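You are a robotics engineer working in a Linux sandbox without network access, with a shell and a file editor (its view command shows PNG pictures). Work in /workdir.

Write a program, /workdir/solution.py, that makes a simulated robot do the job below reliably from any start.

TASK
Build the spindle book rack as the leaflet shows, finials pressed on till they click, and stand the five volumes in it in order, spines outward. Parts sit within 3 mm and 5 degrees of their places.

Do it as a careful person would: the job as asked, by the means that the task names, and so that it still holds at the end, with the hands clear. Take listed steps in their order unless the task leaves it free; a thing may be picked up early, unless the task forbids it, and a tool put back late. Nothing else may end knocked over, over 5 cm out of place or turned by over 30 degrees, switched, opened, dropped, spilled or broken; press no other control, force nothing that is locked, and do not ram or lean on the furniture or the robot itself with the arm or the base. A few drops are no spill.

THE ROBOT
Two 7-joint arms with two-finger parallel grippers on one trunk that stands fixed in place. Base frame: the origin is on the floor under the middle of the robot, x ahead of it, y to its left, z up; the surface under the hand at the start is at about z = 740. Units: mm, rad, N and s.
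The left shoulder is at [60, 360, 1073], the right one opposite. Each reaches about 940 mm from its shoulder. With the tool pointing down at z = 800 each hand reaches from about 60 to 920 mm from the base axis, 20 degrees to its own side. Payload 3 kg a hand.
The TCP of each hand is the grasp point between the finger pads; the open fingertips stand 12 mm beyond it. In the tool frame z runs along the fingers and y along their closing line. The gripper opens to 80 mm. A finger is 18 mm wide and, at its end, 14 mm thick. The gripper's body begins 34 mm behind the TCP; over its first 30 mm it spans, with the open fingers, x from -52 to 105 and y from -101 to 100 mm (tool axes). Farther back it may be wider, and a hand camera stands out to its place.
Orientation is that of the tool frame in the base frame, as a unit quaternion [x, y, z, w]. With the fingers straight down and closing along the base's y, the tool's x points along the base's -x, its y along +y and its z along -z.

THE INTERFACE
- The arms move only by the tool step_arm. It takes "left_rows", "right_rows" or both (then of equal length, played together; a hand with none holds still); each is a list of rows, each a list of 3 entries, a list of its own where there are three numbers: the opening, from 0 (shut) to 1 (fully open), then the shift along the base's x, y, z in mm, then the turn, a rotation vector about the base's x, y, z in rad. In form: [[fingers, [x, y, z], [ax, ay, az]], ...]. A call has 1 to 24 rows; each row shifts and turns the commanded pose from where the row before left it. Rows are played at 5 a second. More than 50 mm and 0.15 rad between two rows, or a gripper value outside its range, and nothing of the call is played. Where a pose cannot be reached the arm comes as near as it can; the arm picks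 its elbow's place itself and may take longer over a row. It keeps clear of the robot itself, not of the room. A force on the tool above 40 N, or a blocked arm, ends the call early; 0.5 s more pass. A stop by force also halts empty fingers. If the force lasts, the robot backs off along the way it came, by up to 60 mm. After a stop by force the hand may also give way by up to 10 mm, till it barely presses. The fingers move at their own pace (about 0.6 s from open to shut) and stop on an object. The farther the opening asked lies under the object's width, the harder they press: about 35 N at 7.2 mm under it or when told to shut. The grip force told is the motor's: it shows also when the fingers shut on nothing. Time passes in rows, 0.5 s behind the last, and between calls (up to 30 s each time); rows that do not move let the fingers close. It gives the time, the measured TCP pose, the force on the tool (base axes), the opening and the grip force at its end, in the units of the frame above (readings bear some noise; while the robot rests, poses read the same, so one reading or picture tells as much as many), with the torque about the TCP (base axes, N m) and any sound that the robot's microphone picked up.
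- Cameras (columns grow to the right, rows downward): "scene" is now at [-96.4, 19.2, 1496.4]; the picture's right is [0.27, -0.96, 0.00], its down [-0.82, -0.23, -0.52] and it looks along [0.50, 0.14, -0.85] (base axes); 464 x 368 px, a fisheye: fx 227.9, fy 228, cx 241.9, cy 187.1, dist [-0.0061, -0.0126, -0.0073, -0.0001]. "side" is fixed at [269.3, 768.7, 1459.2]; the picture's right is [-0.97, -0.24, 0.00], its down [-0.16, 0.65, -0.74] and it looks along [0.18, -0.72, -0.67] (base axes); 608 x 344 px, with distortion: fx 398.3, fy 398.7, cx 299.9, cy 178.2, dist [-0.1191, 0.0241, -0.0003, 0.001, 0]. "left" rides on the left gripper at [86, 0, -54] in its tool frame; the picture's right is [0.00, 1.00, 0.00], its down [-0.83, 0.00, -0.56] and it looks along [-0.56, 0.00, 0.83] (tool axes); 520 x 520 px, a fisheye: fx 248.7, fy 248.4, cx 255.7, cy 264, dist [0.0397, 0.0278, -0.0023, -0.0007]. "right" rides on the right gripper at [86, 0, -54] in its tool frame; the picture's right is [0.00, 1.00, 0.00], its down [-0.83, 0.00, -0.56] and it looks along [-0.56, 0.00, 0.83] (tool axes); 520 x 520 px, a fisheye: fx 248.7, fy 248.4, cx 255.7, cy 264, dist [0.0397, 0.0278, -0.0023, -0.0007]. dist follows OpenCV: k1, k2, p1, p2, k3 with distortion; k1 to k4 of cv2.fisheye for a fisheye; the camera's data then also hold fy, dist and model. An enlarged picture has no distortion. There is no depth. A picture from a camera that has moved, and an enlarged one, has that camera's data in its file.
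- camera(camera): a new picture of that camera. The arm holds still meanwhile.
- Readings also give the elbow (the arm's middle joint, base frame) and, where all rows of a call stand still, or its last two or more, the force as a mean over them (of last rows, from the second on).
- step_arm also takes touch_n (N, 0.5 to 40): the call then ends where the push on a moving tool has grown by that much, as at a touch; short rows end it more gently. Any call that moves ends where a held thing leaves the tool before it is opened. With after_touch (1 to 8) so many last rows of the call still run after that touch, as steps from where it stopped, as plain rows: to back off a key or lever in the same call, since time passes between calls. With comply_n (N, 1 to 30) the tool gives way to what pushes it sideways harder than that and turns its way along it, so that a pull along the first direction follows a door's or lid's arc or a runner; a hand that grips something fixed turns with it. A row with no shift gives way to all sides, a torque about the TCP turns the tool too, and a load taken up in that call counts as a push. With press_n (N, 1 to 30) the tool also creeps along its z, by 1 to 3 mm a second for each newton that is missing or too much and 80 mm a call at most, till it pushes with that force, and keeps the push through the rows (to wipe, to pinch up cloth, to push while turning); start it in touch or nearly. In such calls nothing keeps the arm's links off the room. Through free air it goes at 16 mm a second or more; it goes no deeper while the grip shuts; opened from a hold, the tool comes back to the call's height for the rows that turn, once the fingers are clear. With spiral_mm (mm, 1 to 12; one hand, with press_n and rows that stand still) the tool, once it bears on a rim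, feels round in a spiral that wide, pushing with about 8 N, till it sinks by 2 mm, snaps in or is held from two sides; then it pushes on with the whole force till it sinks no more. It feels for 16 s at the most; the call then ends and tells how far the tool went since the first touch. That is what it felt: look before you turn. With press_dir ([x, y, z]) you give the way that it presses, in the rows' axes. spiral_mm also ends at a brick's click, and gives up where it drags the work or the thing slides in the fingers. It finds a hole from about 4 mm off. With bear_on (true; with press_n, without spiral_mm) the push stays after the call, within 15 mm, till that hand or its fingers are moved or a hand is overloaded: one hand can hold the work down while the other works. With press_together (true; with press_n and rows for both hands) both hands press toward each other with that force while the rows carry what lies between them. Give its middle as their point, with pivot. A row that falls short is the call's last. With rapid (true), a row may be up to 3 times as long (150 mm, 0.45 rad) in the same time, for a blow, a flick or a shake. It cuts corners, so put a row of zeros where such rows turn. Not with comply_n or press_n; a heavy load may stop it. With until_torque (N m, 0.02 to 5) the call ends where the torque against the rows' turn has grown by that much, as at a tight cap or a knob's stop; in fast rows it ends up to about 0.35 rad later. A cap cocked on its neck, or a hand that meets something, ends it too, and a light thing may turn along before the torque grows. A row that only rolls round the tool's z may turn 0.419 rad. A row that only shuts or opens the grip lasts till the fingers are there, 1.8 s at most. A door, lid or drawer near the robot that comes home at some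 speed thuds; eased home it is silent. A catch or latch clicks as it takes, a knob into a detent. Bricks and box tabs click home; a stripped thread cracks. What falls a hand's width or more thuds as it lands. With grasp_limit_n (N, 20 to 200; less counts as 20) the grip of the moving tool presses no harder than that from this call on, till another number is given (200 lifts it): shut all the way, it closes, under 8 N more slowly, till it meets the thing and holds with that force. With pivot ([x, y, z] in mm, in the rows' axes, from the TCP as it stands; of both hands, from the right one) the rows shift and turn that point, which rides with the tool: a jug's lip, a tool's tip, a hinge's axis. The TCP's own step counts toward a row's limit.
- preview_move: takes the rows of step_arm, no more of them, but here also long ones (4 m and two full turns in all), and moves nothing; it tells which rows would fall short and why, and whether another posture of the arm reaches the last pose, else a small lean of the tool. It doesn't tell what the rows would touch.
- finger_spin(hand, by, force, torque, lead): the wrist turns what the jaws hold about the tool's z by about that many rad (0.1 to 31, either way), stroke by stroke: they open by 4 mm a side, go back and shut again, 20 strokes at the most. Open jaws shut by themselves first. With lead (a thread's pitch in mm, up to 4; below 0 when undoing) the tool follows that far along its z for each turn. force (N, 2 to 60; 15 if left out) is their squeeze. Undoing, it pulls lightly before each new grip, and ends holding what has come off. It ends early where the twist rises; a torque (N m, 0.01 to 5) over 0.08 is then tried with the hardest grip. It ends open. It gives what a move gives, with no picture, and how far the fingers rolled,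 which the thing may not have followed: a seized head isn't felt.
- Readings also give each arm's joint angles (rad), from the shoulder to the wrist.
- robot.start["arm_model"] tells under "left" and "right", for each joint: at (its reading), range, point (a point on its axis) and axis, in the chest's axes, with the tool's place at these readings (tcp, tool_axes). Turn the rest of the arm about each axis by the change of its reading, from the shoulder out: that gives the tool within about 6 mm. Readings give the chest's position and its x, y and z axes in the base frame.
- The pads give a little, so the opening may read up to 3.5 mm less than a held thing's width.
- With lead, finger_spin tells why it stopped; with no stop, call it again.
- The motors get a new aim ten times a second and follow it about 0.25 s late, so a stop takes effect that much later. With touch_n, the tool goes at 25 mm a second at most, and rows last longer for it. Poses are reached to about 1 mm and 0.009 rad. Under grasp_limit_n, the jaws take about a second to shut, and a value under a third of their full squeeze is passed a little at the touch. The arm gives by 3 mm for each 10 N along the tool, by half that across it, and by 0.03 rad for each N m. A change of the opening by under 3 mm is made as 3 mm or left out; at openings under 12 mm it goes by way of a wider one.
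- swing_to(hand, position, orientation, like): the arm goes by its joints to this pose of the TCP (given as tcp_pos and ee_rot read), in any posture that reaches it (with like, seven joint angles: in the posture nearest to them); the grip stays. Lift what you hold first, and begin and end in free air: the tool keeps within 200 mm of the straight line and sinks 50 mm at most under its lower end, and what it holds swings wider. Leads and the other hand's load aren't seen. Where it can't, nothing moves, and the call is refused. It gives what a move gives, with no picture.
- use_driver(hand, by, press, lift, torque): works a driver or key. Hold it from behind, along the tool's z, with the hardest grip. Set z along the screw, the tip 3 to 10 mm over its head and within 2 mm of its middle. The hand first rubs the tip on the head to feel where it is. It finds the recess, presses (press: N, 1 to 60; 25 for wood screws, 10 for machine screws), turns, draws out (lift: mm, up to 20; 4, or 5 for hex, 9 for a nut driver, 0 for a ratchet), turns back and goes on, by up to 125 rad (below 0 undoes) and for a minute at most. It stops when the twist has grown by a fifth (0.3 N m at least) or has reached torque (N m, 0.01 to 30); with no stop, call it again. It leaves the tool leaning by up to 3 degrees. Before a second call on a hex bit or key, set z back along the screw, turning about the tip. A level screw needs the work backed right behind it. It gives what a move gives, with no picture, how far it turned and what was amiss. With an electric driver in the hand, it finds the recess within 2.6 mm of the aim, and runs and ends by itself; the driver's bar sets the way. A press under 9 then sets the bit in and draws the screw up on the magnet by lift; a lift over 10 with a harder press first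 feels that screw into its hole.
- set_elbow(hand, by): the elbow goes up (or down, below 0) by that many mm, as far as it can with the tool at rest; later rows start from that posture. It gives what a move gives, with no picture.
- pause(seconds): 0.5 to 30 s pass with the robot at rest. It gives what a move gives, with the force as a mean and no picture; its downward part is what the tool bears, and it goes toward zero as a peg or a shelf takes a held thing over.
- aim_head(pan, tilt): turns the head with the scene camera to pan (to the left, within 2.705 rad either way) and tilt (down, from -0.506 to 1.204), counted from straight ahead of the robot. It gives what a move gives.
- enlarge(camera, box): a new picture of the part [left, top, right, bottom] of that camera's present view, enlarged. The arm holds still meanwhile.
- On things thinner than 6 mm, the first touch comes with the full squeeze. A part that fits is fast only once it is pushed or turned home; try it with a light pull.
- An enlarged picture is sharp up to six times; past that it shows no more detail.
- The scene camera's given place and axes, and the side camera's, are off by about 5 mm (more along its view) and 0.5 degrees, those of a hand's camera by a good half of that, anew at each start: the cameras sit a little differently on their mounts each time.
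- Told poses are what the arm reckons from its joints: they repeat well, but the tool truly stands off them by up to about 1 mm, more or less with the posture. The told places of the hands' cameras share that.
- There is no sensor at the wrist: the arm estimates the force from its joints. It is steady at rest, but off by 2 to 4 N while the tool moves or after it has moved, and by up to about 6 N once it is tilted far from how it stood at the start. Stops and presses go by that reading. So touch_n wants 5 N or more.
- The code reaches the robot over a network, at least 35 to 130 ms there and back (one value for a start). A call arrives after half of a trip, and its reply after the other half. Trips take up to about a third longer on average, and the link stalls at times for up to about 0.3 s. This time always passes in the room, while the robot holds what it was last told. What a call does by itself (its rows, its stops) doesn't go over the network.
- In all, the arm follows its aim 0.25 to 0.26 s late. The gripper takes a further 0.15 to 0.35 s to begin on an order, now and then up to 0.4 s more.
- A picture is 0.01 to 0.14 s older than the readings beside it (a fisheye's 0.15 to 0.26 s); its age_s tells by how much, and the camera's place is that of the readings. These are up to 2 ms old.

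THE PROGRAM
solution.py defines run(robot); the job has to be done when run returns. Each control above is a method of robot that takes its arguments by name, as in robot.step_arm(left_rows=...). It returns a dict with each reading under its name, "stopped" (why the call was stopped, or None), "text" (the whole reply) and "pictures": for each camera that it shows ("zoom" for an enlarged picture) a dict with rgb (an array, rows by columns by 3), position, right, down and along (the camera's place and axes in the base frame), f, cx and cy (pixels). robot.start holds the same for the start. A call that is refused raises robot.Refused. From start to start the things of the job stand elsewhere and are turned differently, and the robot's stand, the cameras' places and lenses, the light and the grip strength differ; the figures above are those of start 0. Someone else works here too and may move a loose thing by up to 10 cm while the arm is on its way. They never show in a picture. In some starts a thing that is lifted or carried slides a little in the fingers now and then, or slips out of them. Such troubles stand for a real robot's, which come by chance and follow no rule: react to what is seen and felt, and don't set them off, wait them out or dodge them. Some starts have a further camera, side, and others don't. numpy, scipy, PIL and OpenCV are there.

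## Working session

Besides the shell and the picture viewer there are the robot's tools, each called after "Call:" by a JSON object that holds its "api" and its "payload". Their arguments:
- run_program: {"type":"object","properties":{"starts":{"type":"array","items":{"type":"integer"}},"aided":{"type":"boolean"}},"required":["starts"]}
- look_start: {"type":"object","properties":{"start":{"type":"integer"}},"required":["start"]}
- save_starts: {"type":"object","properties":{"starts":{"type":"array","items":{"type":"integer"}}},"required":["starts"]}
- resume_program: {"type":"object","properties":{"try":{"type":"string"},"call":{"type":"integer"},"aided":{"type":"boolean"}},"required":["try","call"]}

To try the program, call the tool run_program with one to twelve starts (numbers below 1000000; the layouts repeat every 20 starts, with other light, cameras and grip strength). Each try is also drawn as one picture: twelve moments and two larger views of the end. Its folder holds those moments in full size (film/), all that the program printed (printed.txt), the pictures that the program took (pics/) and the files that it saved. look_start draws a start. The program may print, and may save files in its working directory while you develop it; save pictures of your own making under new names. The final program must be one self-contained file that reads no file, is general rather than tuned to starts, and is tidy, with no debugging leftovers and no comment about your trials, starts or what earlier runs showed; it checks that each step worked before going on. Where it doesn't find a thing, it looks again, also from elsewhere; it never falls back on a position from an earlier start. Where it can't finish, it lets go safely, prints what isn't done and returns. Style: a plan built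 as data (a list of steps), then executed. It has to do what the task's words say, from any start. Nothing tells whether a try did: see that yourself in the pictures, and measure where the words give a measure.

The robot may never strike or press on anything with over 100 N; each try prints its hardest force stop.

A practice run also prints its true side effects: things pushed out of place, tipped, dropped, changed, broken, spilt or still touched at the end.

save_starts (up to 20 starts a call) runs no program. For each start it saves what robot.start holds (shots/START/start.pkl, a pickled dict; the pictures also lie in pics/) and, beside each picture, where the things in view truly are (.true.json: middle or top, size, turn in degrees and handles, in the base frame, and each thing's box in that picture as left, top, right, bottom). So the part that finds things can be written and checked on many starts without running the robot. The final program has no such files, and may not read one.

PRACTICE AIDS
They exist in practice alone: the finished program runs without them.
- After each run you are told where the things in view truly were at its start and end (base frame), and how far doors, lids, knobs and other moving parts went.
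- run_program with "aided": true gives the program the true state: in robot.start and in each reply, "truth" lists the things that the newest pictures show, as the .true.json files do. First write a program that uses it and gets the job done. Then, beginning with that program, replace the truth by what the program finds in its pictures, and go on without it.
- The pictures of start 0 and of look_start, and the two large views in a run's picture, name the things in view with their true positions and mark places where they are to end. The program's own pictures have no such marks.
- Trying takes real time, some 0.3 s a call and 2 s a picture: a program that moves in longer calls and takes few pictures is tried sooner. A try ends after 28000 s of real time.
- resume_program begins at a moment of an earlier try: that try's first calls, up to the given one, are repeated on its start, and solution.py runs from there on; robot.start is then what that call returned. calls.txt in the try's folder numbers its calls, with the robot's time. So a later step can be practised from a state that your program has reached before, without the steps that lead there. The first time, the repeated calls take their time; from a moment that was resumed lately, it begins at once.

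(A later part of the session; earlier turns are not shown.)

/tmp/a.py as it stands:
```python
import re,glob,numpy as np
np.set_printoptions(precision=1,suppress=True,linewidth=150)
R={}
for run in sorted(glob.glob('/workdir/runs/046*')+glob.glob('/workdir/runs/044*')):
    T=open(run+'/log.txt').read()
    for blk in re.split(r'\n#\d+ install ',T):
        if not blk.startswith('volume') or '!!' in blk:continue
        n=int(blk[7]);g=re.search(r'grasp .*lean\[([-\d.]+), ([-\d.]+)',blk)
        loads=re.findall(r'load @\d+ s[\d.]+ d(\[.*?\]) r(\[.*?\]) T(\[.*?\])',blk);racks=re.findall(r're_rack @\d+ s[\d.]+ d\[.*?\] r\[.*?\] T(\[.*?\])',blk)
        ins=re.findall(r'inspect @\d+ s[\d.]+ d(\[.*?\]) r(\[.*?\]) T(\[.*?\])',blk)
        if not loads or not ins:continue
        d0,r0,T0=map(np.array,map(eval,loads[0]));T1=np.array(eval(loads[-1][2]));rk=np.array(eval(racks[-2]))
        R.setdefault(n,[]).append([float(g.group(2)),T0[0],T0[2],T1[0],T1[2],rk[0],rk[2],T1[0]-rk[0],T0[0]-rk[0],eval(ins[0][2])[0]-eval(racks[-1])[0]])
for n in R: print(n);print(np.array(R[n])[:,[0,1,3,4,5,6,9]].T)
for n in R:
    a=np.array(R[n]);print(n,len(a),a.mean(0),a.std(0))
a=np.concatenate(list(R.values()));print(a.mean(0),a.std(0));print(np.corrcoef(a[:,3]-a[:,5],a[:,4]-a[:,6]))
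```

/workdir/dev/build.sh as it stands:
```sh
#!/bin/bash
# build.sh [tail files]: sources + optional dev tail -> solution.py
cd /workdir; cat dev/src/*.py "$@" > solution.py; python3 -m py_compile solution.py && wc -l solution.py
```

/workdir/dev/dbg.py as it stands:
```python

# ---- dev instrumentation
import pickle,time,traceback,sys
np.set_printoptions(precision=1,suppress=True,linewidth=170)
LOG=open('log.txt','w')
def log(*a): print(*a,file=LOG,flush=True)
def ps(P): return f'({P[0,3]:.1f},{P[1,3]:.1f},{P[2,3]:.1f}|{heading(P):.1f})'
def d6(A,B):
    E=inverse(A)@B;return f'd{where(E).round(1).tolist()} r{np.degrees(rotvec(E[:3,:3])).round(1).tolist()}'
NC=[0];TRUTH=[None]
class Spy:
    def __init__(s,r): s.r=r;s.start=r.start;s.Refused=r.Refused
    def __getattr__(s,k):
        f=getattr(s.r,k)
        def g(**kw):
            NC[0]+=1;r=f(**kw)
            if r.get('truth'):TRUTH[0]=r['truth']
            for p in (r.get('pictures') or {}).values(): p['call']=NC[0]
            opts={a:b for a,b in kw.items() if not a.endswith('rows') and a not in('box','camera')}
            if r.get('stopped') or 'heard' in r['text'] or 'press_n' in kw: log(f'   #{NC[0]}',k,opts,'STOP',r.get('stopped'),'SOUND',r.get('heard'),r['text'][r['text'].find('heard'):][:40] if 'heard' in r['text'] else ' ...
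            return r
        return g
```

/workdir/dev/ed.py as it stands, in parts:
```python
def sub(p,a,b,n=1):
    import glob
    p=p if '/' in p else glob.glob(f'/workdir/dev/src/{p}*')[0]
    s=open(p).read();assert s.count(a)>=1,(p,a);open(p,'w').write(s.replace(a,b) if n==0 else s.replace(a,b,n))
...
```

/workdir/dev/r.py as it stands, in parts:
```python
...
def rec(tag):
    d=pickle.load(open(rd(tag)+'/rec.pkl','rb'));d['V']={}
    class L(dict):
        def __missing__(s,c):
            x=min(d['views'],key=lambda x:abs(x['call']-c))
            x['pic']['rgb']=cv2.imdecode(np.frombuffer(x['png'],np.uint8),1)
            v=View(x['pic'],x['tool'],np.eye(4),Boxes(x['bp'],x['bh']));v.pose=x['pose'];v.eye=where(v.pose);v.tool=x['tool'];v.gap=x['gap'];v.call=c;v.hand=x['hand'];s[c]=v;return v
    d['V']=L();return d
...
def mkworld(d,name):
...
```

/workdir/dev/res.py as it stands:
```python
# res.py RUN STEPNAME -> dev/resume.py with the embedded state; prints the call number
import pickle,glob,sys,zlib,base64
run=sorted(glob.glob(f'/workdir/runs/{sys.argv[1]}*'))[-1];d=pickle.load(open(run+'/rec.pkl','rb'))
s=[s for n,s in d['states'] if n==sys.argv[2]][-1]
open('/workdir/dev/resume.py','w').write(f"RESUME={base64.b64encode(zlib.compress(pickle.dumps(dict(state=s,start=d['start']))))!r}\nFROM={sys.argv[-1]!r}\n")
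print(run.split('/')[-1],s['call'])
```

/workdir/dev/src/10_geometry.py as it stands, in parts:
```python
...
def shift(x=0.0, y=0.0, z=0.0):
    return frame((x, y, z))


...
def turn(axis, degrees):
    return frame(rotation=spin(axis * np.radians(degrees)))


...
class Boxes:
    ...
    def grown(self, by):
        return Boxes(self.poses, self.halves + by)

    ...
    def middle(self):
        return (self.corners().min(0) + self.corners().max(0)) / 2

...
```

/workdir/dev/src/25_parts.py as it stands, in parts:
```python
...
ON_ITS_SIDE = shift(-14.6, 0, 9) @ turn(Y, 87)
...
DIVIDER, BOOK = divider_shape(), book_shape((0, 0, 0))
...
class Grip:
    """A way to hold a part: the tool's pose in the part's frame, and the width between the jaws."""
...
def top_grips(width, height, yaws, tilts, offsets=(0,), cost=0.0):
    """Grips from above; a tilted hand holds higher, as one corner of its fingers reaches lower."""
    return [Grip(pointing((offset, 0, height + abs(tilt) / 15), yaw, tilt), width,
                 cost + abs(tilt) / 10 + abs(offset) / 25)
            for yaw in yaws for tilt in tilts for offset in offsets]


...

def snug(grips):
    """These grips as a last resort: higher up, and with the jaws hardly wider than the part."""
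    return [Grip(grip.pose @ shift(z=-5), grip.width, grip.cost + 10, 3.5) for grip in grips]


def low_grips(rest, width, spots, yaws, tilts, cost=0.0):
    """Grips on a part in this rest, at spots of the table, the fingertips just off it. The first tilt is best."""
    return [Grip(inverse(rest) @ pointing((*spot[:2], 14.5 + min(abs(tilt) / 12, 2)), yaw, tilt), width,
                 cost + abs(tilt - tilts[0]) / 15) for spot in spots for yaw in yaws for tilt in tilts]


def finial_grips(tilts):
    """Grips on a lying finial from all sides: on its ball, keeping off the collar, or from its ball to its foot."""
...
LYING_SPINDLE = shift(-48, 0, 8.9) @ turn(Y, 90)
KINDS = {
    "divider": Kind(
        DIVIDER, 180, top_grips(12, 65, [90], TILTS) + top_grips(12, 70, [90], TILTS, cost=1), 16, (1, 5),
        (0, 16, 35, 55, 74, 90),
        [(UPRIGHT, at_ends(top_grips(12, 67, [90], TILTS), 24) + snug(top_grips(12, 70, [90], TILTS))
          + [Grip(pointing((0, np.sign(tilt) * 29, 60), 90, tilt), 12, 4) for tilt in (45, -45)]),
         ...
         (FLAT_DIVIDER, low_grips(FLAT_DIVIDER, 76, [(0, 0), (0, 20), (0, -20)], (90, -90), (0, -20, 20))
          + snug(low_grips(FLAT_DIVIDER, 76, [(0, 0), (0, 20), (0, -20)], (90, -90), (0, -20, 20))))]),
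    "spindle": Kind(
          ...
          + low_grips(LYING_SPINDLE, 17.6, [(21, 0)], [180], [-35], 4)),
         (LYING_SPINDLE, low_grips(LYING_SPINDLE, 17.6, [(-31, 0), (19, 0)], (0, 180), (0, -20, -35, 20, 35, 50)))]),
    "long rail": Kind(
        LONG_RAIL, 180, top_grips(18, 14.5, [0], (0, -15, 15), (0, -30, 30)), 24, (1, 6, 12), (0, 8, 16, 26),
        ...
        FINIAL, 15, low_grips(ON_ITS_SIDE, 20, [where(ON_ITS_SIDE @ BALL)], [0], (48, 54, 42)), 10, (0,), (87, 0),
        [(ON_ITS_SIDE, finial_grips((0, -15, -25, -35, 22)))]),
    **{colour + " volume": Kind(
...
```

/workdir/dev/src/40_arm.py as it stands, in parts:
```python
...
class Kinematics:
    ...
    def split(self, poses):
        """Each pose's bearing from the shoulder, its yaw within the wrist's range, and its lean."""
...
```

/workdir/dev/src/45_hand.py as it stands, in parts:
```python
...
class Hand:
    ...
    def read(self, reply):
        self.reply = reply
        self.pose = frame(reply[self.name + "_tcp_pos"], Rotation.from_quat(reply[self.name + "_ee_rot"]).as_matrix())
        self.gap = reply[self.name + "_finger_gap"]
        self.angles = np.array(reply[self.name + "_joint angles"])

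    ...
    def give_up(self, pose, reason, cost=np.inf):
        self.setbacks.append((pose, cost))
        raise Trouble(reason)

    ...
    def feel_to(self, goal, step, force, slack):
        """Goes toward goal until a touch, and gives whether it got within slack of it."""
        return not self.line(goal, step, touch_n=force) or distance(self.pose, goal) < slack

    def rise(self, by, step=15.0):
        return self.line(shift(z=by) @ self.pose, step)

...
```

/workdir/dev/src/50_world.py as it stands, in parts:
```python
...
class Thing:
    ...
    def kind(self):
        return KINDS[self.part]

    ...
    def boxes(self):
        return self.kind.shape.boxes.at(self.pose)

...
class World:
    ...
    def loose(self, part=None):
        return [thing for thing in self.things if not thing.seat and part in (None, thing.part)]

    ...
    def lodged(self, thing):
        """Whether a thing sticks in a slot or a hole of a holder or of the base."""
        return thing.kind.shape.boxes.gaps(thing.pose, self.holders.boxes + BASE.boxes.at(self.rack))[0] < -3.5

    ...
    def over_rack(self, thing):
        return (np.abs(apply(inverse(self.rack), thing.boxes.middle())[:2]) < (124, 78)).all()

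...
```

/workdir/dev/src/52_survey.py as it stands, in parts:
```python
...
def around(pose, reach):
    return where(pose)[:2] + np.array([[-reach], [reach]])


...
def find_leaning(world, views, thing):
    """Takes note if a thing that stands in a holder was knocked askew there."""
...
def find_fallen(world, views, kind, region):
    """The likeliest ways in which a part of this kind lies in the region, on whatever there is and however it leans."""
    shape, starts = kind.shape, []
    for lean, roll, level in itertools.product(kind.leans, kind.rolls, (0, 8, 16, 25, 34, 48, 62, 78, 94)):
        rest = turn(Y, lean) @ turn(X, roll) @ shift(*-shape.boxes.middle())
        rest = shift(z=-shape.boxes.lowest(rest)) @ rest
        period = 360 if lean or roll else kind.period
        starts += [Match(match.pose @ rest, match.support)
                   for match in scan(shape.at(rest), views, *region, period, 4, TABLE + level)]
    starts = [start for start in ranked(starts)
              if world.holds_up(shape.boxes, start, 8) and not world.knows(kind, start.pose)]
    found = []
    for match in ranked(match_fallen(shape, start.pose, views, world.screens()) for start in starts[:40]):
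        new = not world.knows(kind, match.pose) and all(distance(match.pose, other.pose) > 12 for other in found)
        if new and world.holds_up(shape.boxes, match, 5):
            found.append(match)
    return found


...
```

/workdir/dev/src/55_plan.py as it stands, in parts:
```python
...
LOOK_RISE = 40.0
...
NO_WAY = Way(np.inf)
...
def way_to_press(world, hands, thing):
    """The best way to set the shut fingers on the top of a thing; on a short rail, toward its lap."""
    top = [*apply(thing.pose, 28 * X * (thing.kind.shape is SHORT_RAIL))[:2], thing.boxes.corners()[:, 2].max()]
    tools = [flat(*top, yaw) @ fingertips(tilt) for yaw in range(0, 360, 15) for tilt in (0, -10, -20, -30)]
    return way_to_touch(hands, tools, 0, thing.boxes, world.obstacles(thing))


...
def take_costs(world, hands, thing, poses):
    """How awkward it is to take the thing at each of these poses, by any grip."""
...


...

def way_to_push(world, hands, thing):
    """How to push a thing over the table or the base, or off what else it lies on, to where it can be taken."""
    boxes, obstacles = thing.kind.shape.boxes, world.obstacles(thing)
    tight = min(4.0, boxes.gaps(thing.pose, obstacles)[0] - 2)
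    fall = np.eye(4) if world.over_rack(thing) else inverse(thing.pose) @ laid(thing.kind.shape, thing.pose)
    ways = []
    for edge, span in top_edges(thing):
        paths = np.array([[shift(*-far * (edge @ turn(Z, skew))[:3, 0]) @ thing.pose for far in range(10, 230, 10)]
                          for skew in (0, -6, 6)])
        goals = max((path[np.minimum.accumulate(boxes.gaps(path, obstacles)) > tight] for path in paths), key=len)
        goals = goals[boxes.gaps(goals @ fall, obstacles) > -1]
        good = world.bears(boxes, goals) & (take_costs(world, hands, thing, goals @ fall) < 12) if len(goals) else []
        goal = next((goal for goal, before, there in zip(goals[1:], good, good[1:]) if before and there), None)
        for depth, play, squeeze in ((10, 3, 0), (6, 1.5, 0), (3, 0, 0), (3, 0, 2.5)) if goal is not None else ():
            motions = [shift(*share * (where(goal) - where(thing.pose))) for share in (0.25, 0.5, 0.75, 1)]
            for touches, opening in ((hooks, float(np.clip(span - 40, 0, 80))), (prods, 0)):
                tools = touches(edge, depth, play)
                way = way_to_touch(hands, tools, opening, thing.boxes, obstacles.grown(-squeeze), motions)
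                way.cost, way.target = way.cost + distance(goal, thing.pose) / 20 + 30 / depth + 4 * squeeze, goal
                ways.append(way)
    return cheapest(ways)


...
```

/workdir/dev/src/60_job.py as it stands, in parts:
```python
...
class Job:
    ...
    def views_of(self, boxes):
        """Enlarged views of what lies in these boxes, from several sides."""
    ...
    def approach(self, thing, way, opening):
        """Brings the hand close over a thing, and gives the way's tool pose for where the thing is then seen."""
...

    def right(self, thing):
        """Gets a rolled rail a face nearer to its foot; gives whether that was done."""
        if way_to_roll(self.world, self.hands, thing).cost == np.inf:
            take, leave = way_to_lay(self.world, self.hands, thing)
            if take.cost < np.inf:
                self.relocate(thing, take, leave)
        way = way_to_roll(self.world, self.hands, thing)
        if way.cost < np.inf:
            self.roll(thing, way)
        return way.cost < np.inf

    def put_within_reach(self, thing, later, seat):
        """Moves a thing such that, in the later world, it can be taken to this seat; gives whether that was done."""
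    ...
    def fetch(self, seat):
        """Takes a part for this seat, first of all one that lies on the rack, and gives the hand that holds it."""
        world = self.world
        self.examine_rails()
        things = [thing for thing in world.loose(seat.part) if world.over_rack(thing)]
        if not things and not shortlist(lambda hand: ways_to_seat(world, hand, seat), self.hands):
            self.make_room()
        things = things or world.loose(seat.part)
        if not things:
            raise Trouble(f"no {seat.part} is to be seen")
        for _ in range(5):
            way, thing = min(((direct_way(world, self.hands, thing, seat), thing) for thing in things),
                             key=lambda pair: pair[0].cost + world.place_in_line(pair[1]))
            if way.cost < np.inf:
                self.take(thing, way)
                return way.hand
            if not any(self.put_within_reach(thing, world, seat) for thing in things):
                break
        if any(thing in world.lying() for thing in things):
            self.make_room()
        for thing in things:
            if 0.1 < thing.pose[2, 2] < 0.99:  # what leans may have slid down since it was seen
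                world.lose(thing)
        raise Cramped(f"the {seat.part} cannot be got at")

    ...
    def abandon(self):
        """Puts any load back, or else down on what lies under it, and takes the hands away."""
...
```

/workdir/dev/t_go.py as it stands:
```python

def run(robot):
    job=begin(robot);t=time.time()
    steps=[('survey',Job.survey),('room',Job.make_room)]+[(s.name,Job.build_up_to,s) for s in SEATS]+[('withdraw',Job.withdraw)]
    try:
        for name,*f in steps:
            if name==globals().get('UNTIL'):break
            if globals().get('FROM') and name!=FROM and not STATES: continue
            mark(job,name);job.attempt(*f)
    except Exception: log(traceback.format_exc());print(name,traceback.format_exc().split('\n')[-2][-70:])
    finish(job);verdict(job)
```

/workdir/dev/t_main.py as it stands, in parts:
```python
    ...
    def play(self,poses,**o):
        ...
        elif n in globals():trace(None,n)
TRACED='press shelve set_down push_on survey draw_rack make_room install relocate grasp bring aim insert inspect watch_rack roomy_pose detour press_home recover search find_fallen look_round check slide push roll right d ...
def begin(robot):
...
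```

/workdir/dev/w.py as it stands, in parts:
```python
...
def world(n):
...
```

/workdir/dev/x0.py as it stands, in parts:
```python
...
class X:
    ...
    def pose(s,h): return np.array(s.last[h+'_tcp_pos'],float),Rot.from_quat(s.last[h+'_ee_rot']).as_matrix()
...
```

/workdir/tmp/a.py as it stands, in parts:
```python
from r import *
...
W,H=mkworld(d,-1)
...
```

```bash
cd /workdir; grep -nE '!!|search|-> M|install|grasp|push|relocate' runs/067_start361/log.txt | cut -c1-170 | sed -n 1,60p; echo; grep -nE '!!|search|-> M|install|grasp|push|relocate' runs/067_start362/log.txt | cut -c1-170 | sed -n 1,70p
```

```text
20:#148 install divider 1
21: #148 grasp divider(484.3,-163.1,746.0|90.2) Way[right c2.9 [484.0, -163.0, 811.0] yaw0 lean[0.0, 0.0] rel0.0]
26:  !! the divider slipped out of the jaws
27: !! the divider slipped out of the jaws
32: #167 search divider(483.0,-163.4,848.5|-90.0) 110
34:   -> M(486.2,-159.4,751.8|-90.0) s0.83t49 M(484.0,-235.6,810.1|88.6) s0.41t21 M(445.7,-206.9,804.9|4.5) s0.34t18  (6s)
35:  search @201 s0.74 d[-1.1, -0.6, 0.1] r[-0.3, -0.9, -0.0]
36:#201 install divider 1
37: #201 grasp divider(484.8,-307.1,746.0|90.2) Way[right c3.4 [485.0, -307.0, 811.0] yaw0 lean[0.0, 0.0] rel0.0]
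59:#234 install divider 2
66: !! the divider cannot be got at
71: #240 search divider(485.7,-158.7,752.7|-90.0) 110
73:   -> M(486.3,-159.4,750.8|-89.7) s0.79t47 M(485.5,-216.5,746.2|90.1) s0.67t12 M(489.2,-245.9,743.9|91.1) s0.49t11  (6s)
74:  search @274 s0.75 d[-0.8, 0.2, -0.3] r[-0.1, 1.1, 0.1]
75: #274 search divider(485.8,-214.0,746.7|90.4) 110
77:   -> M(486.2,-209.9,746.6|-89.8) s0.64t17 M(487.9,-189.8,758.4|-87.2) s0.61t36 M(486.4,-224.6,767.6|90.8) s0.44t6  (6s)
78:  search @308 s0.67 d[-1.0, -0.3, 1.8] r[-0.4, 0.3, -0.2]
79:#308 install divider 2
86: !! the divider cannot be got at
91: #314 search divider(485.8,-209.5,748.6|-90.0) 150
93:   -> M(485.8,-159.1,751.0|-89.7) s0.74t45 M(485.9,-223.7,745.6|89.2) s0.58t6 M(484.8,-208.2,747.2|-90.1) s0.57t18  (6s)
94:  search @348 s0.77 d[-0.7, 0.6, 0.2] r[-0.8, 2.6, 0.0]
95: #348 search divider(486.5,-158.7,751.2|-89.6) 150
99:   -> M(509.4,-56.3,754.8|119.3) s0.84t93 M(486.1,-223.3,744.9|89.7) s0.64t7 M(486.8,-210.9,746.6|-90.0) s0.63t16  (6s)
100:  search @385 s0.49 d[-2.4, -1.0, -3.0] r[1.3, -3.1, -4.6]
101:  search @402 s0.71 d[9.2, 1.0, 1.0] r[1.1, -7.2, 0.5]
102:#402 install divider 2
109: !! the divider cannot be got at
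114: #408 search divider(485.2,-214.2,746.9|-89.7) 190
116:   -> M(486.1,-159.6,749.9|-90.0) s0.77t45 M(485.3,-222.6,744.0|-90.2) s0.59t7 M(490.7,-242.7,744.7|90.6) s0.58t46  (9s)
117:  search @442 s0.77 d[-2.1, 0.2, 1.0] r[-0.2, 2.8, 0.1]
118: #442 search divider(486.4,-158.8,751.6|-89.6) 190
120:   -> M(484.6,-216.3,745.7|-90.4) s0.66t12 M(487.9,-189.2,760.0|-84.2) s0.63t47 M(489.1,-235.6,743.4|92.0) s0.61t5  (8s)
121:  search @476 s0.75 d[-6.8, 0.8, 1.2] r[0.5, 5.4, 0.5]
122:#476 install divider 2
129: !! the divider cannot be got at
134: #482 search divider(485.5,-209.9,748.3|-89.8) 110
136:   -> M(485.7,-159.1,752.3|-90.3) s0.75t49 M(486.0,-213.4,747.2|-90.0) s0.61t15 M(488.2,-240.0,750.2|87.4) s0.50t50  (5s)
137:  search @516 s0.71 d[0.1, 0.5, -0.4] r[0.3, -0.1, 0.5]
138: #516 search divider(486.3,-158.8,752.0|-89.7) 110
140:   -> M(485.3,-216.8,746.0|90.4) s0.70t12 M(485.4,-246.9,747.6|90.1) s0.48t11 M(486.7,-220.7,766.3|89.9) s0.44t6  (5s)
141:  search @550 s0.68 d[5.9, 0.3, -0.0] r[0.7, -4.8, -0.5]
142:#550 install divider 2
149: !! the divider cannot be got at
154: #556 search divider(485.0,-211.1,747.2|-90.1) 150
158:   -> M(485.5,-159.7,751.4|-89.9) s0.75t45 M(485.6,-220.7,745.2|-90.4) s0.61t9 M(489.1,-244.1,746.2|91.7) s0.56t46  (6s)
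159:  search @594 s0.73 d[-1.3, 0.0, 0.1] r[-1.8, 2.7, -0.2]
160: #594 search divider(486.2,-158.9,752.0|-89.5) 150
162:   -> M(483.7,-228.1,745.5|89.0) s0.63t3 M(485.1,-215.8,746.3|-90.3) s0.62t12 M(487.5,-187.5,761.7|-84.1) s0.60t48  (6s)
163:  search @628 s0.69 d[15.8, -0.0, 1.1] r[0.0, -12.2, 0.9]
164:#628 install divider 2
171: !! the divider cannot be got at
176: #634 search divider(484.0,-212.4,747.5|-90.2) 190
178:   -> M(485.7,-159.7,750.6|-90.4) s0.76t45 M(484.2,-226.4,744.7|88.7) s0.62t4 M(484.3,-212.4,746.1|-90.9) s0.60t15  (9s)
179:  search @668 s0.73 d[-1.5, 0.6, 0.4] r[-0.1, 3.8, 0.6]
180: #668 search divider(485.6,-158.9,752.4|-90.1) 190
182:   -> M(485.2,-224.5,744.5|89.8) s0.64t6 M(487.5,-188.2,760.4|-84.4) s0.62t47 M(486.0,-210.8,746.1|-90.4) s0.57t16  (8s)
183:  search @702 s0.71 d[14.0, 0.9, 2.1] r[1.0, -10.8, 0.2]
184:#702 install divider 2
191: !! the divider cannot be got at

21: #146 relocate finial(602.3,75.4,749.0|-46.1) Way[left c4.2 [619.0, 60.0, 754.0] yaw-24 lean[0.0, 0.0] rel0.0] Way[left c4.3 [554.0, 135.0, 754.0] yaw-128 lean[-0.0, -
22:  #146 grasp finial(602.3,75.4,749.0|-46.1) Way[left c4.2 [619.0, 60.0, 754.0] yaw-24 lean[0.0, 0.0] rel0.0]
46:#184 install divider 1
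47: #184 grasp divider(674.7,-48.7,746.0|92.8) Way[left c4.0 [675.0, -49.0, 811.0] yaw3 lean[0.0, -0.0] rel0.0]
52:  !! the divider slipped out of the jaws
53: !! the divider slipped out of the jaws
59: #208 search divider(675.8,-49.6,874.2|-86.7) 110
62:   -> M(676.3,-43.9,750.3|-86.9) s0.86t47 M(692.2,17.0,774.9|90.6) s0.36t13 M(669.7,15.9,777.9|89.4) s0.33t21  (6s)
63:  search @243 s0.79 d[-1.2, -0.1, 0.6] r[-0.7, 1.3, -0.2]
64:#243 install divider 1
65: #243 grasp divider(681.8,-192.5,746.0|92.8) Way[left c8.7 [682.0, -192.0, 818.0] yaw3 lean[0.0, -30.0] rel0.0]
101:#291 install divider 2
108: !! the divider cannot be got at
114: #303 search divider(676.2,-43.5,751.6|-87.1) 110
117:   -> M(676.2,-43.4,750.9|-87.0) s0.85t47 M(678.4,-100.4,745.9|92.8) s0.73t13 M(678.8,-68.8,765.1|-78.3) s0.46t43  (5s)
118:  search @338 s0.77 d[-0.5, -0.1, 0.3] r[-0.2, 0.7, -0.1]
119: #338 search divider(678.0,-97.7,746.8|92.8) 110
121:   -> M(678.1,-94.6,747.5|-87.2) s0.78t18 M(675.2,-107.3,790.0|93.1) s0.36t7 M(679.1,-111.4,801.5|88.5) s0.31t10  (5s)
122:  search @372 s0.73 d[1.0, -0.5, -0.1] r[-1.0, -0.9, -0.0]
123:#372 install divider 2
130: !! the divider cannot be got at
135: #378 search divider(677.6,-95.6,747.1|-87.2) 150
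137:   -> M(676.4,-43.7,750.8|-87.2) s0.82t47 M(678.0,-98.0,747.0|-87.2) s0.73t15 M(678.0,-109.9,745.3|91.7) s0.66t6  (7s)
138:  search @412 s0.76 d[-0.7, 0.0, 0.2] r[-0.6, 1.4, 0.1]
139: #412 search divider(676.1,-43.3,751.4|-87.1) 150
141:   -> M(678.9,-101.6,745.8|93.0) s0.77t12 M(769.6,60.6,766.9|-179.5) s0.49t68 M(676.4,-113.7,788.6|94.2) s0.43t3  (6s)
142:  search @446 s0.73 d[7.8, 1.7, 0.5] r[2.0, -6.0, -0.4]
143:#446 install divider 2
146: #446 relocate divider(679.4,-144.6,746.0|92.8) Way[right c20.0 [679.0, -145.0, 821.0] yaw3 lean[0.0, -0.0] rel0.0] Way[right c11.6 [560.0, -160.0, 815.0] yaw90 lean[
147:  #446 grasp divider(679.4,-144.6,746.0|92.8) Way[right c20.0 [679.0, -145.0, 821.0] yaw3 lean[0.0, -0.0] rel0.0]
150:   !! the fingers met something on their way to the divider
151:  !! the fingers met something on their way to the divider
152: !! the fingers met something on their way to the divider
157:#461 install divider 2
164: !! the divider cannot be got at
169: #465 search divider(676.8,-94.1,747.8|-87.4) 110
171:   -> M(676.2,-43.6,751.1|-87.4) s0.79t48 M(678.4,-96.3,746.4|-87.2) s0.72t15 M(676.0,-79.4,754.9|-87.6) s0.46t30  (5s)
172:  search @499 s0.78 d[-0.1, -0.2, 0.4] r[0.2, -0.7, 0.2]
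173: #499 search divider(676.4,-43.3,751.5|-87.1) 110
175:   -> M(678.6,-95.2,746.9|-87.1) s0.79t16 M(679.8,-106.7,788.3|-86.8) s0.36t20 M(671.5,14.9,777.8|88.7) s0.34t8  (5s)
176:  search @533 s0.77 d[-0.7, 0.1, -0.0] r[0.1, 0.6, -0.1]
177:#533 install divider 2
180: #533 relocate divider(679.0,-143.9,746.3|-87.2) Way[right c18.7 [679.0, -144.0, 821.0] yaw3 lean[0.0, 0.0] rel0.0] Way[right c11.6 [560.0, -160.0, 815.0] yaw90 lean[
181:  #533 grasp divider(679.0,-143.9,746.3|-87.2) Way[right c18.7 [679.0, -144.0, 821.0] yaw3 lean[0.0, 0.0] rel0.0]
187: #554 grasp divider(559.4,-159.2,739.3|0.2) Way[left c5.0 [559.0, -159.0, 804.0] yaw-90 lean[0.0, 0.0] rel0.0]
209:#590 install divider 3
214: #590 relocate divider(678.7,-94.5,747.1|-87.1) Way[right c17.3 [678.0, -115.0, 819.0] yaw3 lean[16.0, -1.0] rel0.0] Way[right c11.6 [560.0, -160.0, 815.0] yaw90 lean
215:  #590 grasp divider(678.7,-94.5,747.1|-87.1) Way[right c17.3 [678.0, -115.0, 819.0] yaw3 lean[16.0, -1.0] rel0.0]
223: #616 grasp divider(559.7,-158.9,739.2|-0.2) Way[left c5.1 [560.0, -159.0, 804.0] yaw-90 lean[0.0, 0.0] rel0.0]
243:#649 install divider 4
246: !! the divider cannot be got at
252: #660 search divider(676.0,-43.9,751.4|-87.1) 110
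255:   -> M(675.7,-41.0,761.3|-89.0) s0.93t90 M(663.4,-41.5,760.9|166.8) s0.41t90 M(635.3,-86.6,753.0|12.8) s0.37t60  (5s)
256:  search @695 s0.88 d[0.1, 0.5, -0.2] r[-0.1, 0.4, 0.2]
257:#695 install divider 4
260: #695 relocate divider(676.2,-40.7,761.1|55.5) Way[left c6.7 [678.0, -79.0, 771.0] yaw-177 lean[-0.0, 48.0] rel0.0] Way[left c2.2 [495.0, -331.0, 785.0] yaw-60 lean[-
261:  #695 grasp divider(676.2,-40.7,761.1|55.5) Way[left c6.7 [678.0, -79.0, 771.0] yaw-177 lean[-0.0, 48.0] rel0.0]
267:   !! the divider slipped out of the jaws
268:  !! the divider slipped out of the jaws
269: !! the divider slipped out of the jaws
275: #727 search divider(467.3,-358.7,848.6|-60.0) 150
278:   -> M(509.3,-292.3,758.6|15.5) s0.30t3 M(480.7,-321.8,740.8|-60.6) s0.25t26 M(617.2,-177.4,745.4|-177.3) s0.25t43  (6s)
279:  search @762 s0.14 d[0.5, 1.4, 1.8] r[0.5, -1.6, -1.6]
282:#809 install divider 4
283: !! no divider is to be seen
288: #818 search divider(467.3,-358.7,848.6|-60.0) 190
291:   -> M(690.0,-182.7,749.4|90.7) s0.39t62 M(665.7,-177.2,752.7|-94.3) s0.36t4 M(667.2,-159.9,759.8|-86.2) s0.36t31  (7s)
292:  search @853 s0.13 d[2.2, 0.7, 0.2] r[-0.2, -2.4, 0.2]
293:  search @870 s0.18 d[1.5, 5.5, -2.0] r[-0.5, -2.5, 6.3]
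294:  search @887 s0.18 d[1.2, 2.0, -8.0] r[-0.1, -6.8, -0.0]
```

```bash
cd /workdir; rm -rf tmp/src_bak10; cp -r dev/src tmp/src_bak10; dev/py - <<'E'
from ed import *
sub('25','''def snug(grips):
    """These grips as a last resort: higher up, and with the jaws hardly wider than the part."""
    return [Grip(grip.pose @ shift(z=-5), grip.width, grip.cost + 10, 3.5) for grip in grips]
''','''def shallow(grips, by=5.0, play=3.5):
    """These grips as a last resort: less deep, and with the jaws hardly wider than the part."""
    return [Grip(grip.pose @ shift(z=-by), grip.width, grip.cost + 10, play) for grip in grips]
''')
sub('25','+ snug(top_grips(12, 70','+ shallow(top_grips(12, 70')
sub('25','+ snug(low_grips(FLAT','+ shallow(low_grips(FLAT')
sub('25','''(LYING_SPINDLE, low_grips(LYING_SPINDLE, 17.6, [(-31, 0), (19, 0)], (0, 180), (0, -20, -35, 20, 35, 50)))]),''',
'''(LYING_SPINDLE, low_grips(LYING_SPINDLE, 17.6, [(-31, 0), (19, 0)], (0, 180), (0, -20, -35, 20, 35, 50))
          + shallow(low_grips(LYING_SPINDLE, 17.6, [(-31, 0), (19, 0)], (0, 180), (0, -20, 20)), 3, 6))]),''')
sub('25','''[(ON_ITS_SIDE, finial_grips((0, -15, -25, -35, 22)))]),''','''[(ON_ITS_SIDE, finial_grips((0, -15, -25, -35, 22)) + shallow(finial_grips((0, -20)), 3.5, 6))]),''')
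sub('52','''    for lean, roll, level in itertools.product(kind.leans, kind.rolls, (0, 8, 16, 25, 34, 48, 62, 78, 94)):
        rest = turn(Y, lean) @ turn(X, roll) @ shift(*-shape.boxes.middle())
''','''    attitudes = [*itertools.product(kind.leans, kind.rolls)] + [(0, 90)] * (shape is DIVIDER)
    for (lean, roll), level in itertools.product(attitudes, (0, 8, 16, 25, 34, 48, 62, 78, 94)):
        rest = turn(Y, lean) @ turn(X, roll) @ shift(*-shape.boxes.middle())
''')
sub('55','''def way_to_push(world, hands, thing):''','''def way_to_tip(world, hands, thing):
    """How to drag the top of a divider aside, so that it leans in its holder (the target) and can then be taken."""
    if thing.part != "divider" or thing.pose[2, 2] < 0.99 or not world.lodged(thing) or world.over_rack(thing):
        return NO_WAY
    way, goals = way_to_press(world, hands, thing), [thing.pose @ turn(Y, lean) for lean in (-16, 16)]
    costs = take_costs(world, hands, thing, goals)
    way.cost, way.target = way.cost + costs.min(), goals[costs.argmin()]
    return way


def way_to_push(world, hands, thing):''')
sub('60','''    def right(self, thing):''','''    def tip(self, thing):
        """Tips a divider in its holder away from one that has fallen against it; gives whether that was done."""
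        way = way_to_tip(self.world, self.hands, thing)
        if way.cost == np.inf:
            return False
        hand, drag = way.hand, 76 * (way.target - thing.pose)[:2, 2]
        tool = self.approach(thing, way, 0)
        if not hand.feel_to(tool, 3, 6, 2.5):
            hand.give_up(tool, "the fingers did not get onto the divider", 3)
        hand.play([shift(*share * drag, -2.5) @ tool for share in (0, *np.linspace(0, 1, 7))], touch_n=20)
        hand.rise(LOOK_RISE)
        thing.pose = way.target
        find_leaning(self.world, self.views_of(thing.boxes.grown(12)), thing)
        return True

    def right(self, thing):''')
sub('60','''            if not any(self.put_within_reach(thing, world, seat) for thing in things):
                break''','''            if not (any(self.put_within_reach(thing, world, seat) for thing in things) or any(map(self.tip, things))):
                break''')
E
sed -i "s/push roll right dig_out'/push roll right dig_out tip'/" dev/t_main.py
python3 - <<'E'
p='/workdir/dev/t_go.py';s=open(p).read()
s=s.replace("print(name,traceback.format_exc().split('\\n')[-2][-70:])","print(name,traceback.format_exc().split('\\n')[-2][-70:]);log('ABANDON');job.abandon()")
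open(p,'w').write(s)
E
cat dev/t_go.py | tail -3; dev/build.sh; dev/py tmp/a.py; cat > tmp/b.py <<'E'
from t1 import *
d=rec('067_start361');W,H=mkworld(d,-1)
for t in W.loose('divider'):
    w=way_to_tip(W,H,t);print(ps(t.pose),round(np.degrees(np.arccos(t.pose[2,2]))),round(w.cost,1),w.hand and (w.hand.name,ps(w.tool),(76*(w.target-t.pose)[:2,2]).round(1)))
d=rec('067_start362');W,H=mkworld(d,-1)
calls=[x['call'] for x in d['views'] if 727<x['call']<748];print(calls)
for m in find_fallen(W,[d['V'][c] for c in calls],KINDS['divider'],around(shift(467,-358),150))[:3]:print(ps(m.pose),m.pose[2,:3].round(2),round(m.support,2))
E
dev/py tmp/b.py
```

```text
            mark(job,name);job.attempt(*f)
    except Exception: log(traceback.format_exc());print(name,traceback.format_exc().split('\n')[-2][-70:]);log('ABANDON');job.abandon()
    finish(job);verdict(job)
2450 solution.py
[(0, 'room'), (1, 'divider 1'), (2, 'divider 2'), (3, 'divider 3'), (4, 'divider 4'), (5, 'back left spindle'), (6, 'back right spindle'), (7, 'front left spindle'), (8, 'front right spindle'), (9, 'back rail'), (10, 'left rail'), (11, 'right rail'), (12, 'back left finial'), (13, 'back right finial'), (14, 'front left finial'), (15, 'front right finial'), (16, 'end')]
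(675.3,-208.3,759.0|179.7) [-1.    0.01  0.05] [ 655.2 -208.2  760.1] True
2 right [(np.float64(16.0), 20, np.float64(756.0)), (np.float64(16.8), 20, np.float64(756.0)), (np.float64(16.8), 20, np.float64(756.0)), (np.float64(17.5), 20, np.float64(756.0))]
2 left []
0.5 right [(np.float64(16.0), 20, np.float64(756.0)), (np.float64(16.8), 20, np.float64(756.0)), (np.float64(16.8), 20, np.float64(756.0)), (np.float64(17.5), 20, np.float64(756.0))]
0.5 left [(np.float64(20.2), 20, np.float64(755.2)), (np.float64(20.2), 20, np.float64(755.2)), (np.float64(20.6), 20, np.float64(755.2)), (np.float64(21.2), 20, np.float64(755.2))]
-1 right [(np.float64(9.9), 20, np.float64(752.5)), (np.float64(10.7), 20, np.float64(752.5)), (np.float64(10.7), 20, np.float64(752.5)), (np.float64(11.4), 20, np.float64(752.5))]
-1 left [(np.float64(20.2), 20, np.float64(755.2)), (np.float64(20.2), 20, np.float64(755.2)), (np.float64(20.6), 20, np.float64(755.2)), (np.float64(21.2), 20, np.float64(755.2))]
[[ 684.39 -185.02  746.75]
 [ 794.35 -185.32  748.75]
 [ 695.71  315.02  747.5 ]] [[ 94.7   55.7    6.75]
 [ 95.    21.7    8.75]
 [ 87.8  126.9    7.5 ]]
(484.6,-259.1,746.0|90.2) 0 5.5 ('right', '(484.6,-259.1,834.0|-165.0)', array([-0.1, 20.9]))
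[733, 737, 741, 745]
(467.5,-358.9,782.5|120.0) [-0.    1.    0.01] 0.72
(514.0,-291.7,758.0|17.7) [ 0.07 -0.    1.  ] 0.29
(500.4,-258.9,799.1|21.2) [ 0.1   0.99 -0.03] 0.28
```

```bash
cd /workdir; cat tmp/until.py; python3 dev/res.py 067_start361 'divider 2'; dev/build.sh dev/dbg.py dev/t_main.py dev/resume.py tmp/until.py dev/t_go.py; awk 'length>120{print FILENAME":"FNR}' dev/src/*.py
```

```text
UNTIL='back left spindle'
067_start361 234
2650 solution.py
```

Call:
{"api": "resume_program", "payload": {"try": "067_start361", "call": 234, "aided": true}}

```text
start 361: the program ran to its end; ended at 751 s after 308 calls; force stops 0; side effects: none; picture: runs/068_start361/film.png
truly, at the start (base frame, mm): rack base middle [510.0, 18.0, 757.0], turned 86.0 degrees; spindle middle [595.0, -164.0, 796.0], turned -4.0 degrees; spindle middle [592.0, -214.0, 796.0], turned -4.0 degrees; spindle middle [588.0, -264.0, 796.0], turned -4.0 degrees; spindle middle [585.0, -314.0, 796.0], turned -4.0 degrees; long rail middle [352.0, 43.0, 747.0], turned -87.0 degrees; short rail middle [288.0, -11.0, 747.0], turned -14.0 degrees; short rail middle [322.0, -290.0, 747.0], turned 176.0 degrees; divider middle [485.0, -163.0, 784.0], turned -90.0 degrees; divider middle [485.0, -211.0, 784.0], turned -90.0 degrees; divider middle [485.0, -259.0, 784.0], turned -90.0 degrees; divider middle [485.0, -307.0, 784.0], turned -90.0 degrees; red volume middle [553.0, 338.0, 817.0], turned -98.0 degrees; blue volume middle [405.0, 259.0, 817.0], turned -98.0 degrees; yellow volume middle [544.0, 273.0, 817.0], turned -98.0 degrees; green volume middle [535.0, 207.0, 817.0], turned -98.0 degrees
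truly, at the end (base frame, mm): rack base middle [510.0, 18.0, 757.0], turned 86.0 degrees; spindle middle [595.0, -164.0, 796.0], turned -4.0 degrees; spindle middle [592.0, -214.0, 796.0], turned -4.0 degrees; spindle middle [588.0, -264.0, 796.0], turned -4.0 degrees; spindle middle [585.0, -314.0, 796.0], turned -4.0 degrees; long rail middle [352.0, 43.0, 747.0], turned -87.0 degrees; short rail middle [288.0, -11.0, 747.0], turned -14.0 degrees; short rail middle [322.0, -290.0, 747.0], turned 176.0 degrees; divider middle [522.0, 77.0, 796.0], turned -94.0 degrees; divider middle [519.0, 38.0, 796.0], turned -94.0 degrees; divider middle [517.0, -2.0, 796.0], turned -94.0 degrees; divider middle [514.0, -41.0, 796.0], turned -94.0 degrees; red volume middle [553.0, 338.0, 817.0], turned -98.0 degrees; blue volume middle [405.0, 259.0, 817.0], turned -98.0 degrees; yellow volume middle [544.0, 273.0, 817.0], turned -98.0 degrees; green volume middle [535.0, 207.0, 817.0], turned -98.0 degrees
off: back left spindle:[-74.1, -153.5, -12.0]t0 back right spindle:[-277.1, -153.5, -12.0]t0 front left spindle:[-74.1, -41.5, -12.0]t0 front right spindle:[-277.1, -41.5, -12.0]t0 11 clicks 0 210 MB
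```

```bash
cd /workdir; grep -vE 'lift_elbow|swing_back|watch_rack|-> True  $|load @|re_rack' runs/068_start361/log.txt | cut -c1-170 | head -70
```

```text
#234 install divider 2
 #268 detour divider(484.6,-259.1,746.0|90.2) divider 2
  -> (NOWAY,NOWAY)  
 #268 detour divider(485.8,-214.0,746.7|90.4) divider 2
  -> (NOWAY,NOWAY)  
 #268 detour divider(485.7,-158.7,752.7|-90.0) divider 2
  -> (NOWAY,NOWAY)  
 #268 tip divider(484.6,-259.1,746.0|90.2)
  resting @274 s0.92 d[-0.0, -0.4, -0.6] r[0.0, 0.0, 0.5]
   #278 OFF right d[0.3, 2.2, 4.5] r[-0.1, 0.2, -0.0] q [0.73, 0.06, -0.53, 2.63, 0.07, 0.46, -1.44] plan [0.19, 0.04, 0.0, 2.62, 0.0, 0.47, -1.4] time_s: 364.1 left_tcp_
 #299 grasp divider(484.6,-259.1,746.0|90.2) Way[right c7.4 [485.0, -277.0, 808.0] yaw0 lean[16.0, 0.0] rel0.0]
  resting @305 s0.69 d[-2.1, 0.0, -0.1] r[-0.1, -0.0, 0.3]
  -> None gap11.6 
 #309 bring right divider 2
  -> Way[right c3.0 [517.0, -2.0, 828.0] yaw-3 lean[-0.0, 0.0] rel5]  
 #314 aim right divider 2 Way[right c3.0 [517.0, -2.0, 828.0] yaw-3 lean[-0.0, 0.0] rel5]
 #322 insert right Way[right c3.0 [517.0, -2.0, 828.0] yaw-3 lean[-0.0, 0.0] rel5]
  -> True F[-0.7, -0.2, -0.1] gap11.6 
 #326 inspect right divider 2
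  inspect @328 s0.65 d[-0.2, 0.6, 0.5] r[-0.1, -0.4, -0.4] T[0.7, -0.5, 0.3] y-0 t0
  -> (-0.2,0.6,0.5|-0.4)  
#328 install divider 3
 #328 detour divider(485.8,-214.0,746.7|90.4) divider 3
  -> (Way[right c17.2 [485.0, -232.0, 820.0] yaw0 lean[14.0, -1.0] rel0.0],Way[right c11.2 [530.0, -460.0, 815.0] yaw-0 lean[0.0, 0.0] rel0.0])  
 #328 relocate divider(485.8,-214.0,746.7|90.4) Way[right c17.2 [485.0, -232.0, 820.0] yaw0 lean[14.0, -1.0] rel0.0] Way[right c11.2 [530.0, -460.0, 815.0] yaw-0 lean[0.0
  #328 grasp divider(485.8,-214.0,746.7|90.4) Way[right c17.2 [485.0, -232.0, 820.0] yaw0 lean[14.0, -1.0] rel0.0]
   resting @334 s0.54 d[0.4, 0.2, 0.1] r[0.1, -0.0, -0.4]
   -> None gap11.6 
  #338 set_down Way[right c11.2 [530.0, -460.0, 815.0] yaw-0 lean[0.0, 0.0] rel0.0]
   #344 step_arm {'touch_n': 6} STOP stopped in row 8 (right hand): the force on the tool changed by as much as was asked; the commanded pose now lies on the row's line, 
   resting @348 s0.68 d[-1.0, 0.4, -0.6] r[0.0, 0.0, -0.1]
 #348 grasp divider(530.4,-459.0,739.4|-90.1) Way[right c4.3 [530.0, -459.0, 804.0] yaw-0 lean[0.0, 0.0] rel0.0]
  resting @352 s0.70 d[-0.3, -0.1, 0.2] r[0.0, 0.0, 0.1]
  -> None gap11.6 
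   #356 step_arm {} STOP stopped in row 5 (right hand): the held thing left the tool; the commanded pose is now the measured one SOUND None 
 !! the divider slipped out of the jaws
#356 recover 0
 #363 search divider(530.2,-459.7,764.8|-90.0) 110
  #388 find_fallen (.,.)
   -> M(532.1,-458.8,739.6|89.7) s0.69t3 M(562.4,-459.7,783.1|-90.6) s0.50t88 M(531.4,-472.5,739.1|89.1) s0.43t10  (5s)
  search @405 s0.71 d[-0.5, 1.0, -0.9] r[2.7, 0.5, 0.1]
#405 install divider 3
 #405 grasp divider(531.0,-459.3,740.0|-90.1) Way[right c4.3 [531.0, -459.0, 805.0] yaw-0 lean[0.0, 0.0] rel0.0]
  resting @411 s0.66 d[0.3, -0.4, -0.3] r[0.0, 0.0, -0.1]
  -> None gap11.6 
 #415 bring right divider 3
  -> Way[right c3.2 [520.0, 37.0, 827.0] yaw-4 lean[-0.0, -0.0] rel5]  
 #420 aim right divider 3 Way[right c3.2 [520.0, 37.0, 827.0] yaw-4 lean[-0.0, -0.0] rel5]
 #428 insert right Way[right c3.2 [520.0, 37.0, 827.0] yaw-4 lean[-0.0, -0.0] rel5]
  -> True F[-0.1, -0.6, 1.2] gap11.6 
 #432 inspect right divider 3
  inspect @434 s0.66 d[-0.3, 0.4, 0.0] r[-0.0, 0.3, 0.2] T[0.2, 0.7, 0.5] y-0 t0
  -> (-0.3,0.4,0.0|0.2)  
#434 install divider 4
 #434 detour divider(485.7,-158.7,752.7|-90.0) divider 4
  -> (NOWAY,NOWAY)  
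 #434 tip divider(485.7,-158.7,752.7|-90.0)
  -> False  
 !! the divider cannot be got at
#434 recover 0
 #440 search divider(485.7,-158.7,752.7|-90.0) 110
  #461 find_fallen (.,.)
   -> M(485.3,-156.5,762.1|-96.2) s0.87t89 M(442.9,-203.1,755.8|-5.8) s0.38t61 M(504.9,-232.2,763.3|-59.3) s0.37t91  (5s)
  search @478 s0.81 d[0.7, 0.8, 0.1] r[0.1, 0.7, 0.3]
#478 install divider 4
 #478 detour divider(486.1,-156.7,761.5|-55.6) divider 4
  -> (Way[left c5.9 [486.0, -195.0, 772.0] yaw-180 lean[0.0, 48.0] rel0.0],Way[left c2.9 [325.0, -421.0, 785.0] yaw-120 lean[0.0, -42.0] rel0.0])  
 #478 relocate divider(486.1,-156.7,761.5|-55.6) Way[left c5.9 [486.0, -195.0, 772.0] yaw-180 lean[0.0, 48.0] rel0.0] Way[left c2.9 [325.0, -421.0, 785.0] yaw-120 lean[0.
  #478 grasp divider(486.1,-156.7,761.5|-55.6) Way[left c5.9 [486.0, -195.0, 772.0] yaw-180 lean[0.0, 48.0] rel0.0]
   resting @489 s0.95 d[-0.4, 0.1, -0.3] r[-0.2, 0.0, 0.0]
```

```bash
cd /workdir; python3 dev/res.py 067_start370 'end' 'front right finial'; dev/build.sh dev/dbg.py dev/t_main.py dev/resume.py dev/t_go.py
```

```text
067_start370 976
2649 solution.py
```

Call:
{"api": "resume_program", "payload": {"try": "067_start370", "call": 976, "aided": true}}

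```text
start 370: the program ran to its end; ended at 1957 s after 290 calls; force stops 2, the hardest at 40 N; side effects: none; picture: runs/069_start370/film.png
truly, at the start (base frame, mm): rack base middle [675.0, 58.0, 757.0], turned -94.0 degrees; spindle middle [795.0, -110.0, 796.0], turned 0.0 degrees; spindle middle [795.0, -160.0, 796.0], turned 0.0 degrees; spindle middle [795.0, -210.0, 796.0], turned 0.0 degrees; spindle middle [795.0, -260.0, 796.0], turned 0.0 degrees; long rail middle [477.0, 43.0, 747.0], turned -99.0 degrees; short rail middle [546.0, 137.0, 747.0], turned 12.0 degrees; short rail middle [554.0, -26.0, 747.0], turned 5.0 degrees; divider middle [685.0, -113.0, 784.0], turned -90.0 degrees; divider middle [685.0, -161.0, 784.0], turned -90.0 degrees; divider middle [685.0, -209.0, 784.0], turned -90.0 degrees; divider middle [685.0, -257.0, 784.0], turned -90.0 degrees; red volume middle [763.0, 381.0, 817.0], turned -90.0 degrees; blue volume middle [627.0, 282.0, 817.0], turned -90.0 degrees; yellow volume middle [763.0, 315.0, 817.0], turned -90.0 degrees; green volume middle [763.0, 249.0, 817.0], turned -90.0 degrees
truly, at the end (base frame, mm): rack base middle [675.0, 58.0, 757.0], turned -94.0 degrees; spindle middle [739.0, 155.0, 808.0], turned 41.0 degrees; spindle middle [724.0, -48.0, 808.0], turned 9.0 degrees; spindle middle [627.0, 163.0, 808.0], turned 26.0 degrees; spindle middle [612.0, -40.0, 808.0], turned 11.0 degrees; long rail middle [731.0, 54.0, 839.0], turned -94.0 degrees; short rail middle [668.0, -44.0, 839.0], turned -94.0 degrees; short rail middle [683.0, 160.0, 839.0], turned -94.0 degrees; divider middle [672.0, 118.0, 796.0], turned -94.0 degrees; divider middle [669.0, 78.0, 796.0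], turned -94.0 degrees; divider middle [665.0, 39.0, 796.0], turned -94.0 degrees; divider middle [663.0, 0.0, 796.0], turned -94.0 degrees; red volume middle [673.0, 136.0, 845.0], turned -94.0 degrees; blue volume middle [671.0, 100.0, 845.0], turned -94.0 degrees; yellow volume middle [668.0, 57.0, 845.0], turned -94.0 degrees; green volume middle [665.0, 20.0, 845.0], turned -94.0 degrees
off: 0 clicks 1 170 MB
```

```bash
cd /workdir; dev/build.sh dev/dbg.py dev/t_main.py dev/t_go.py
```

```text
2647 solution.py
```

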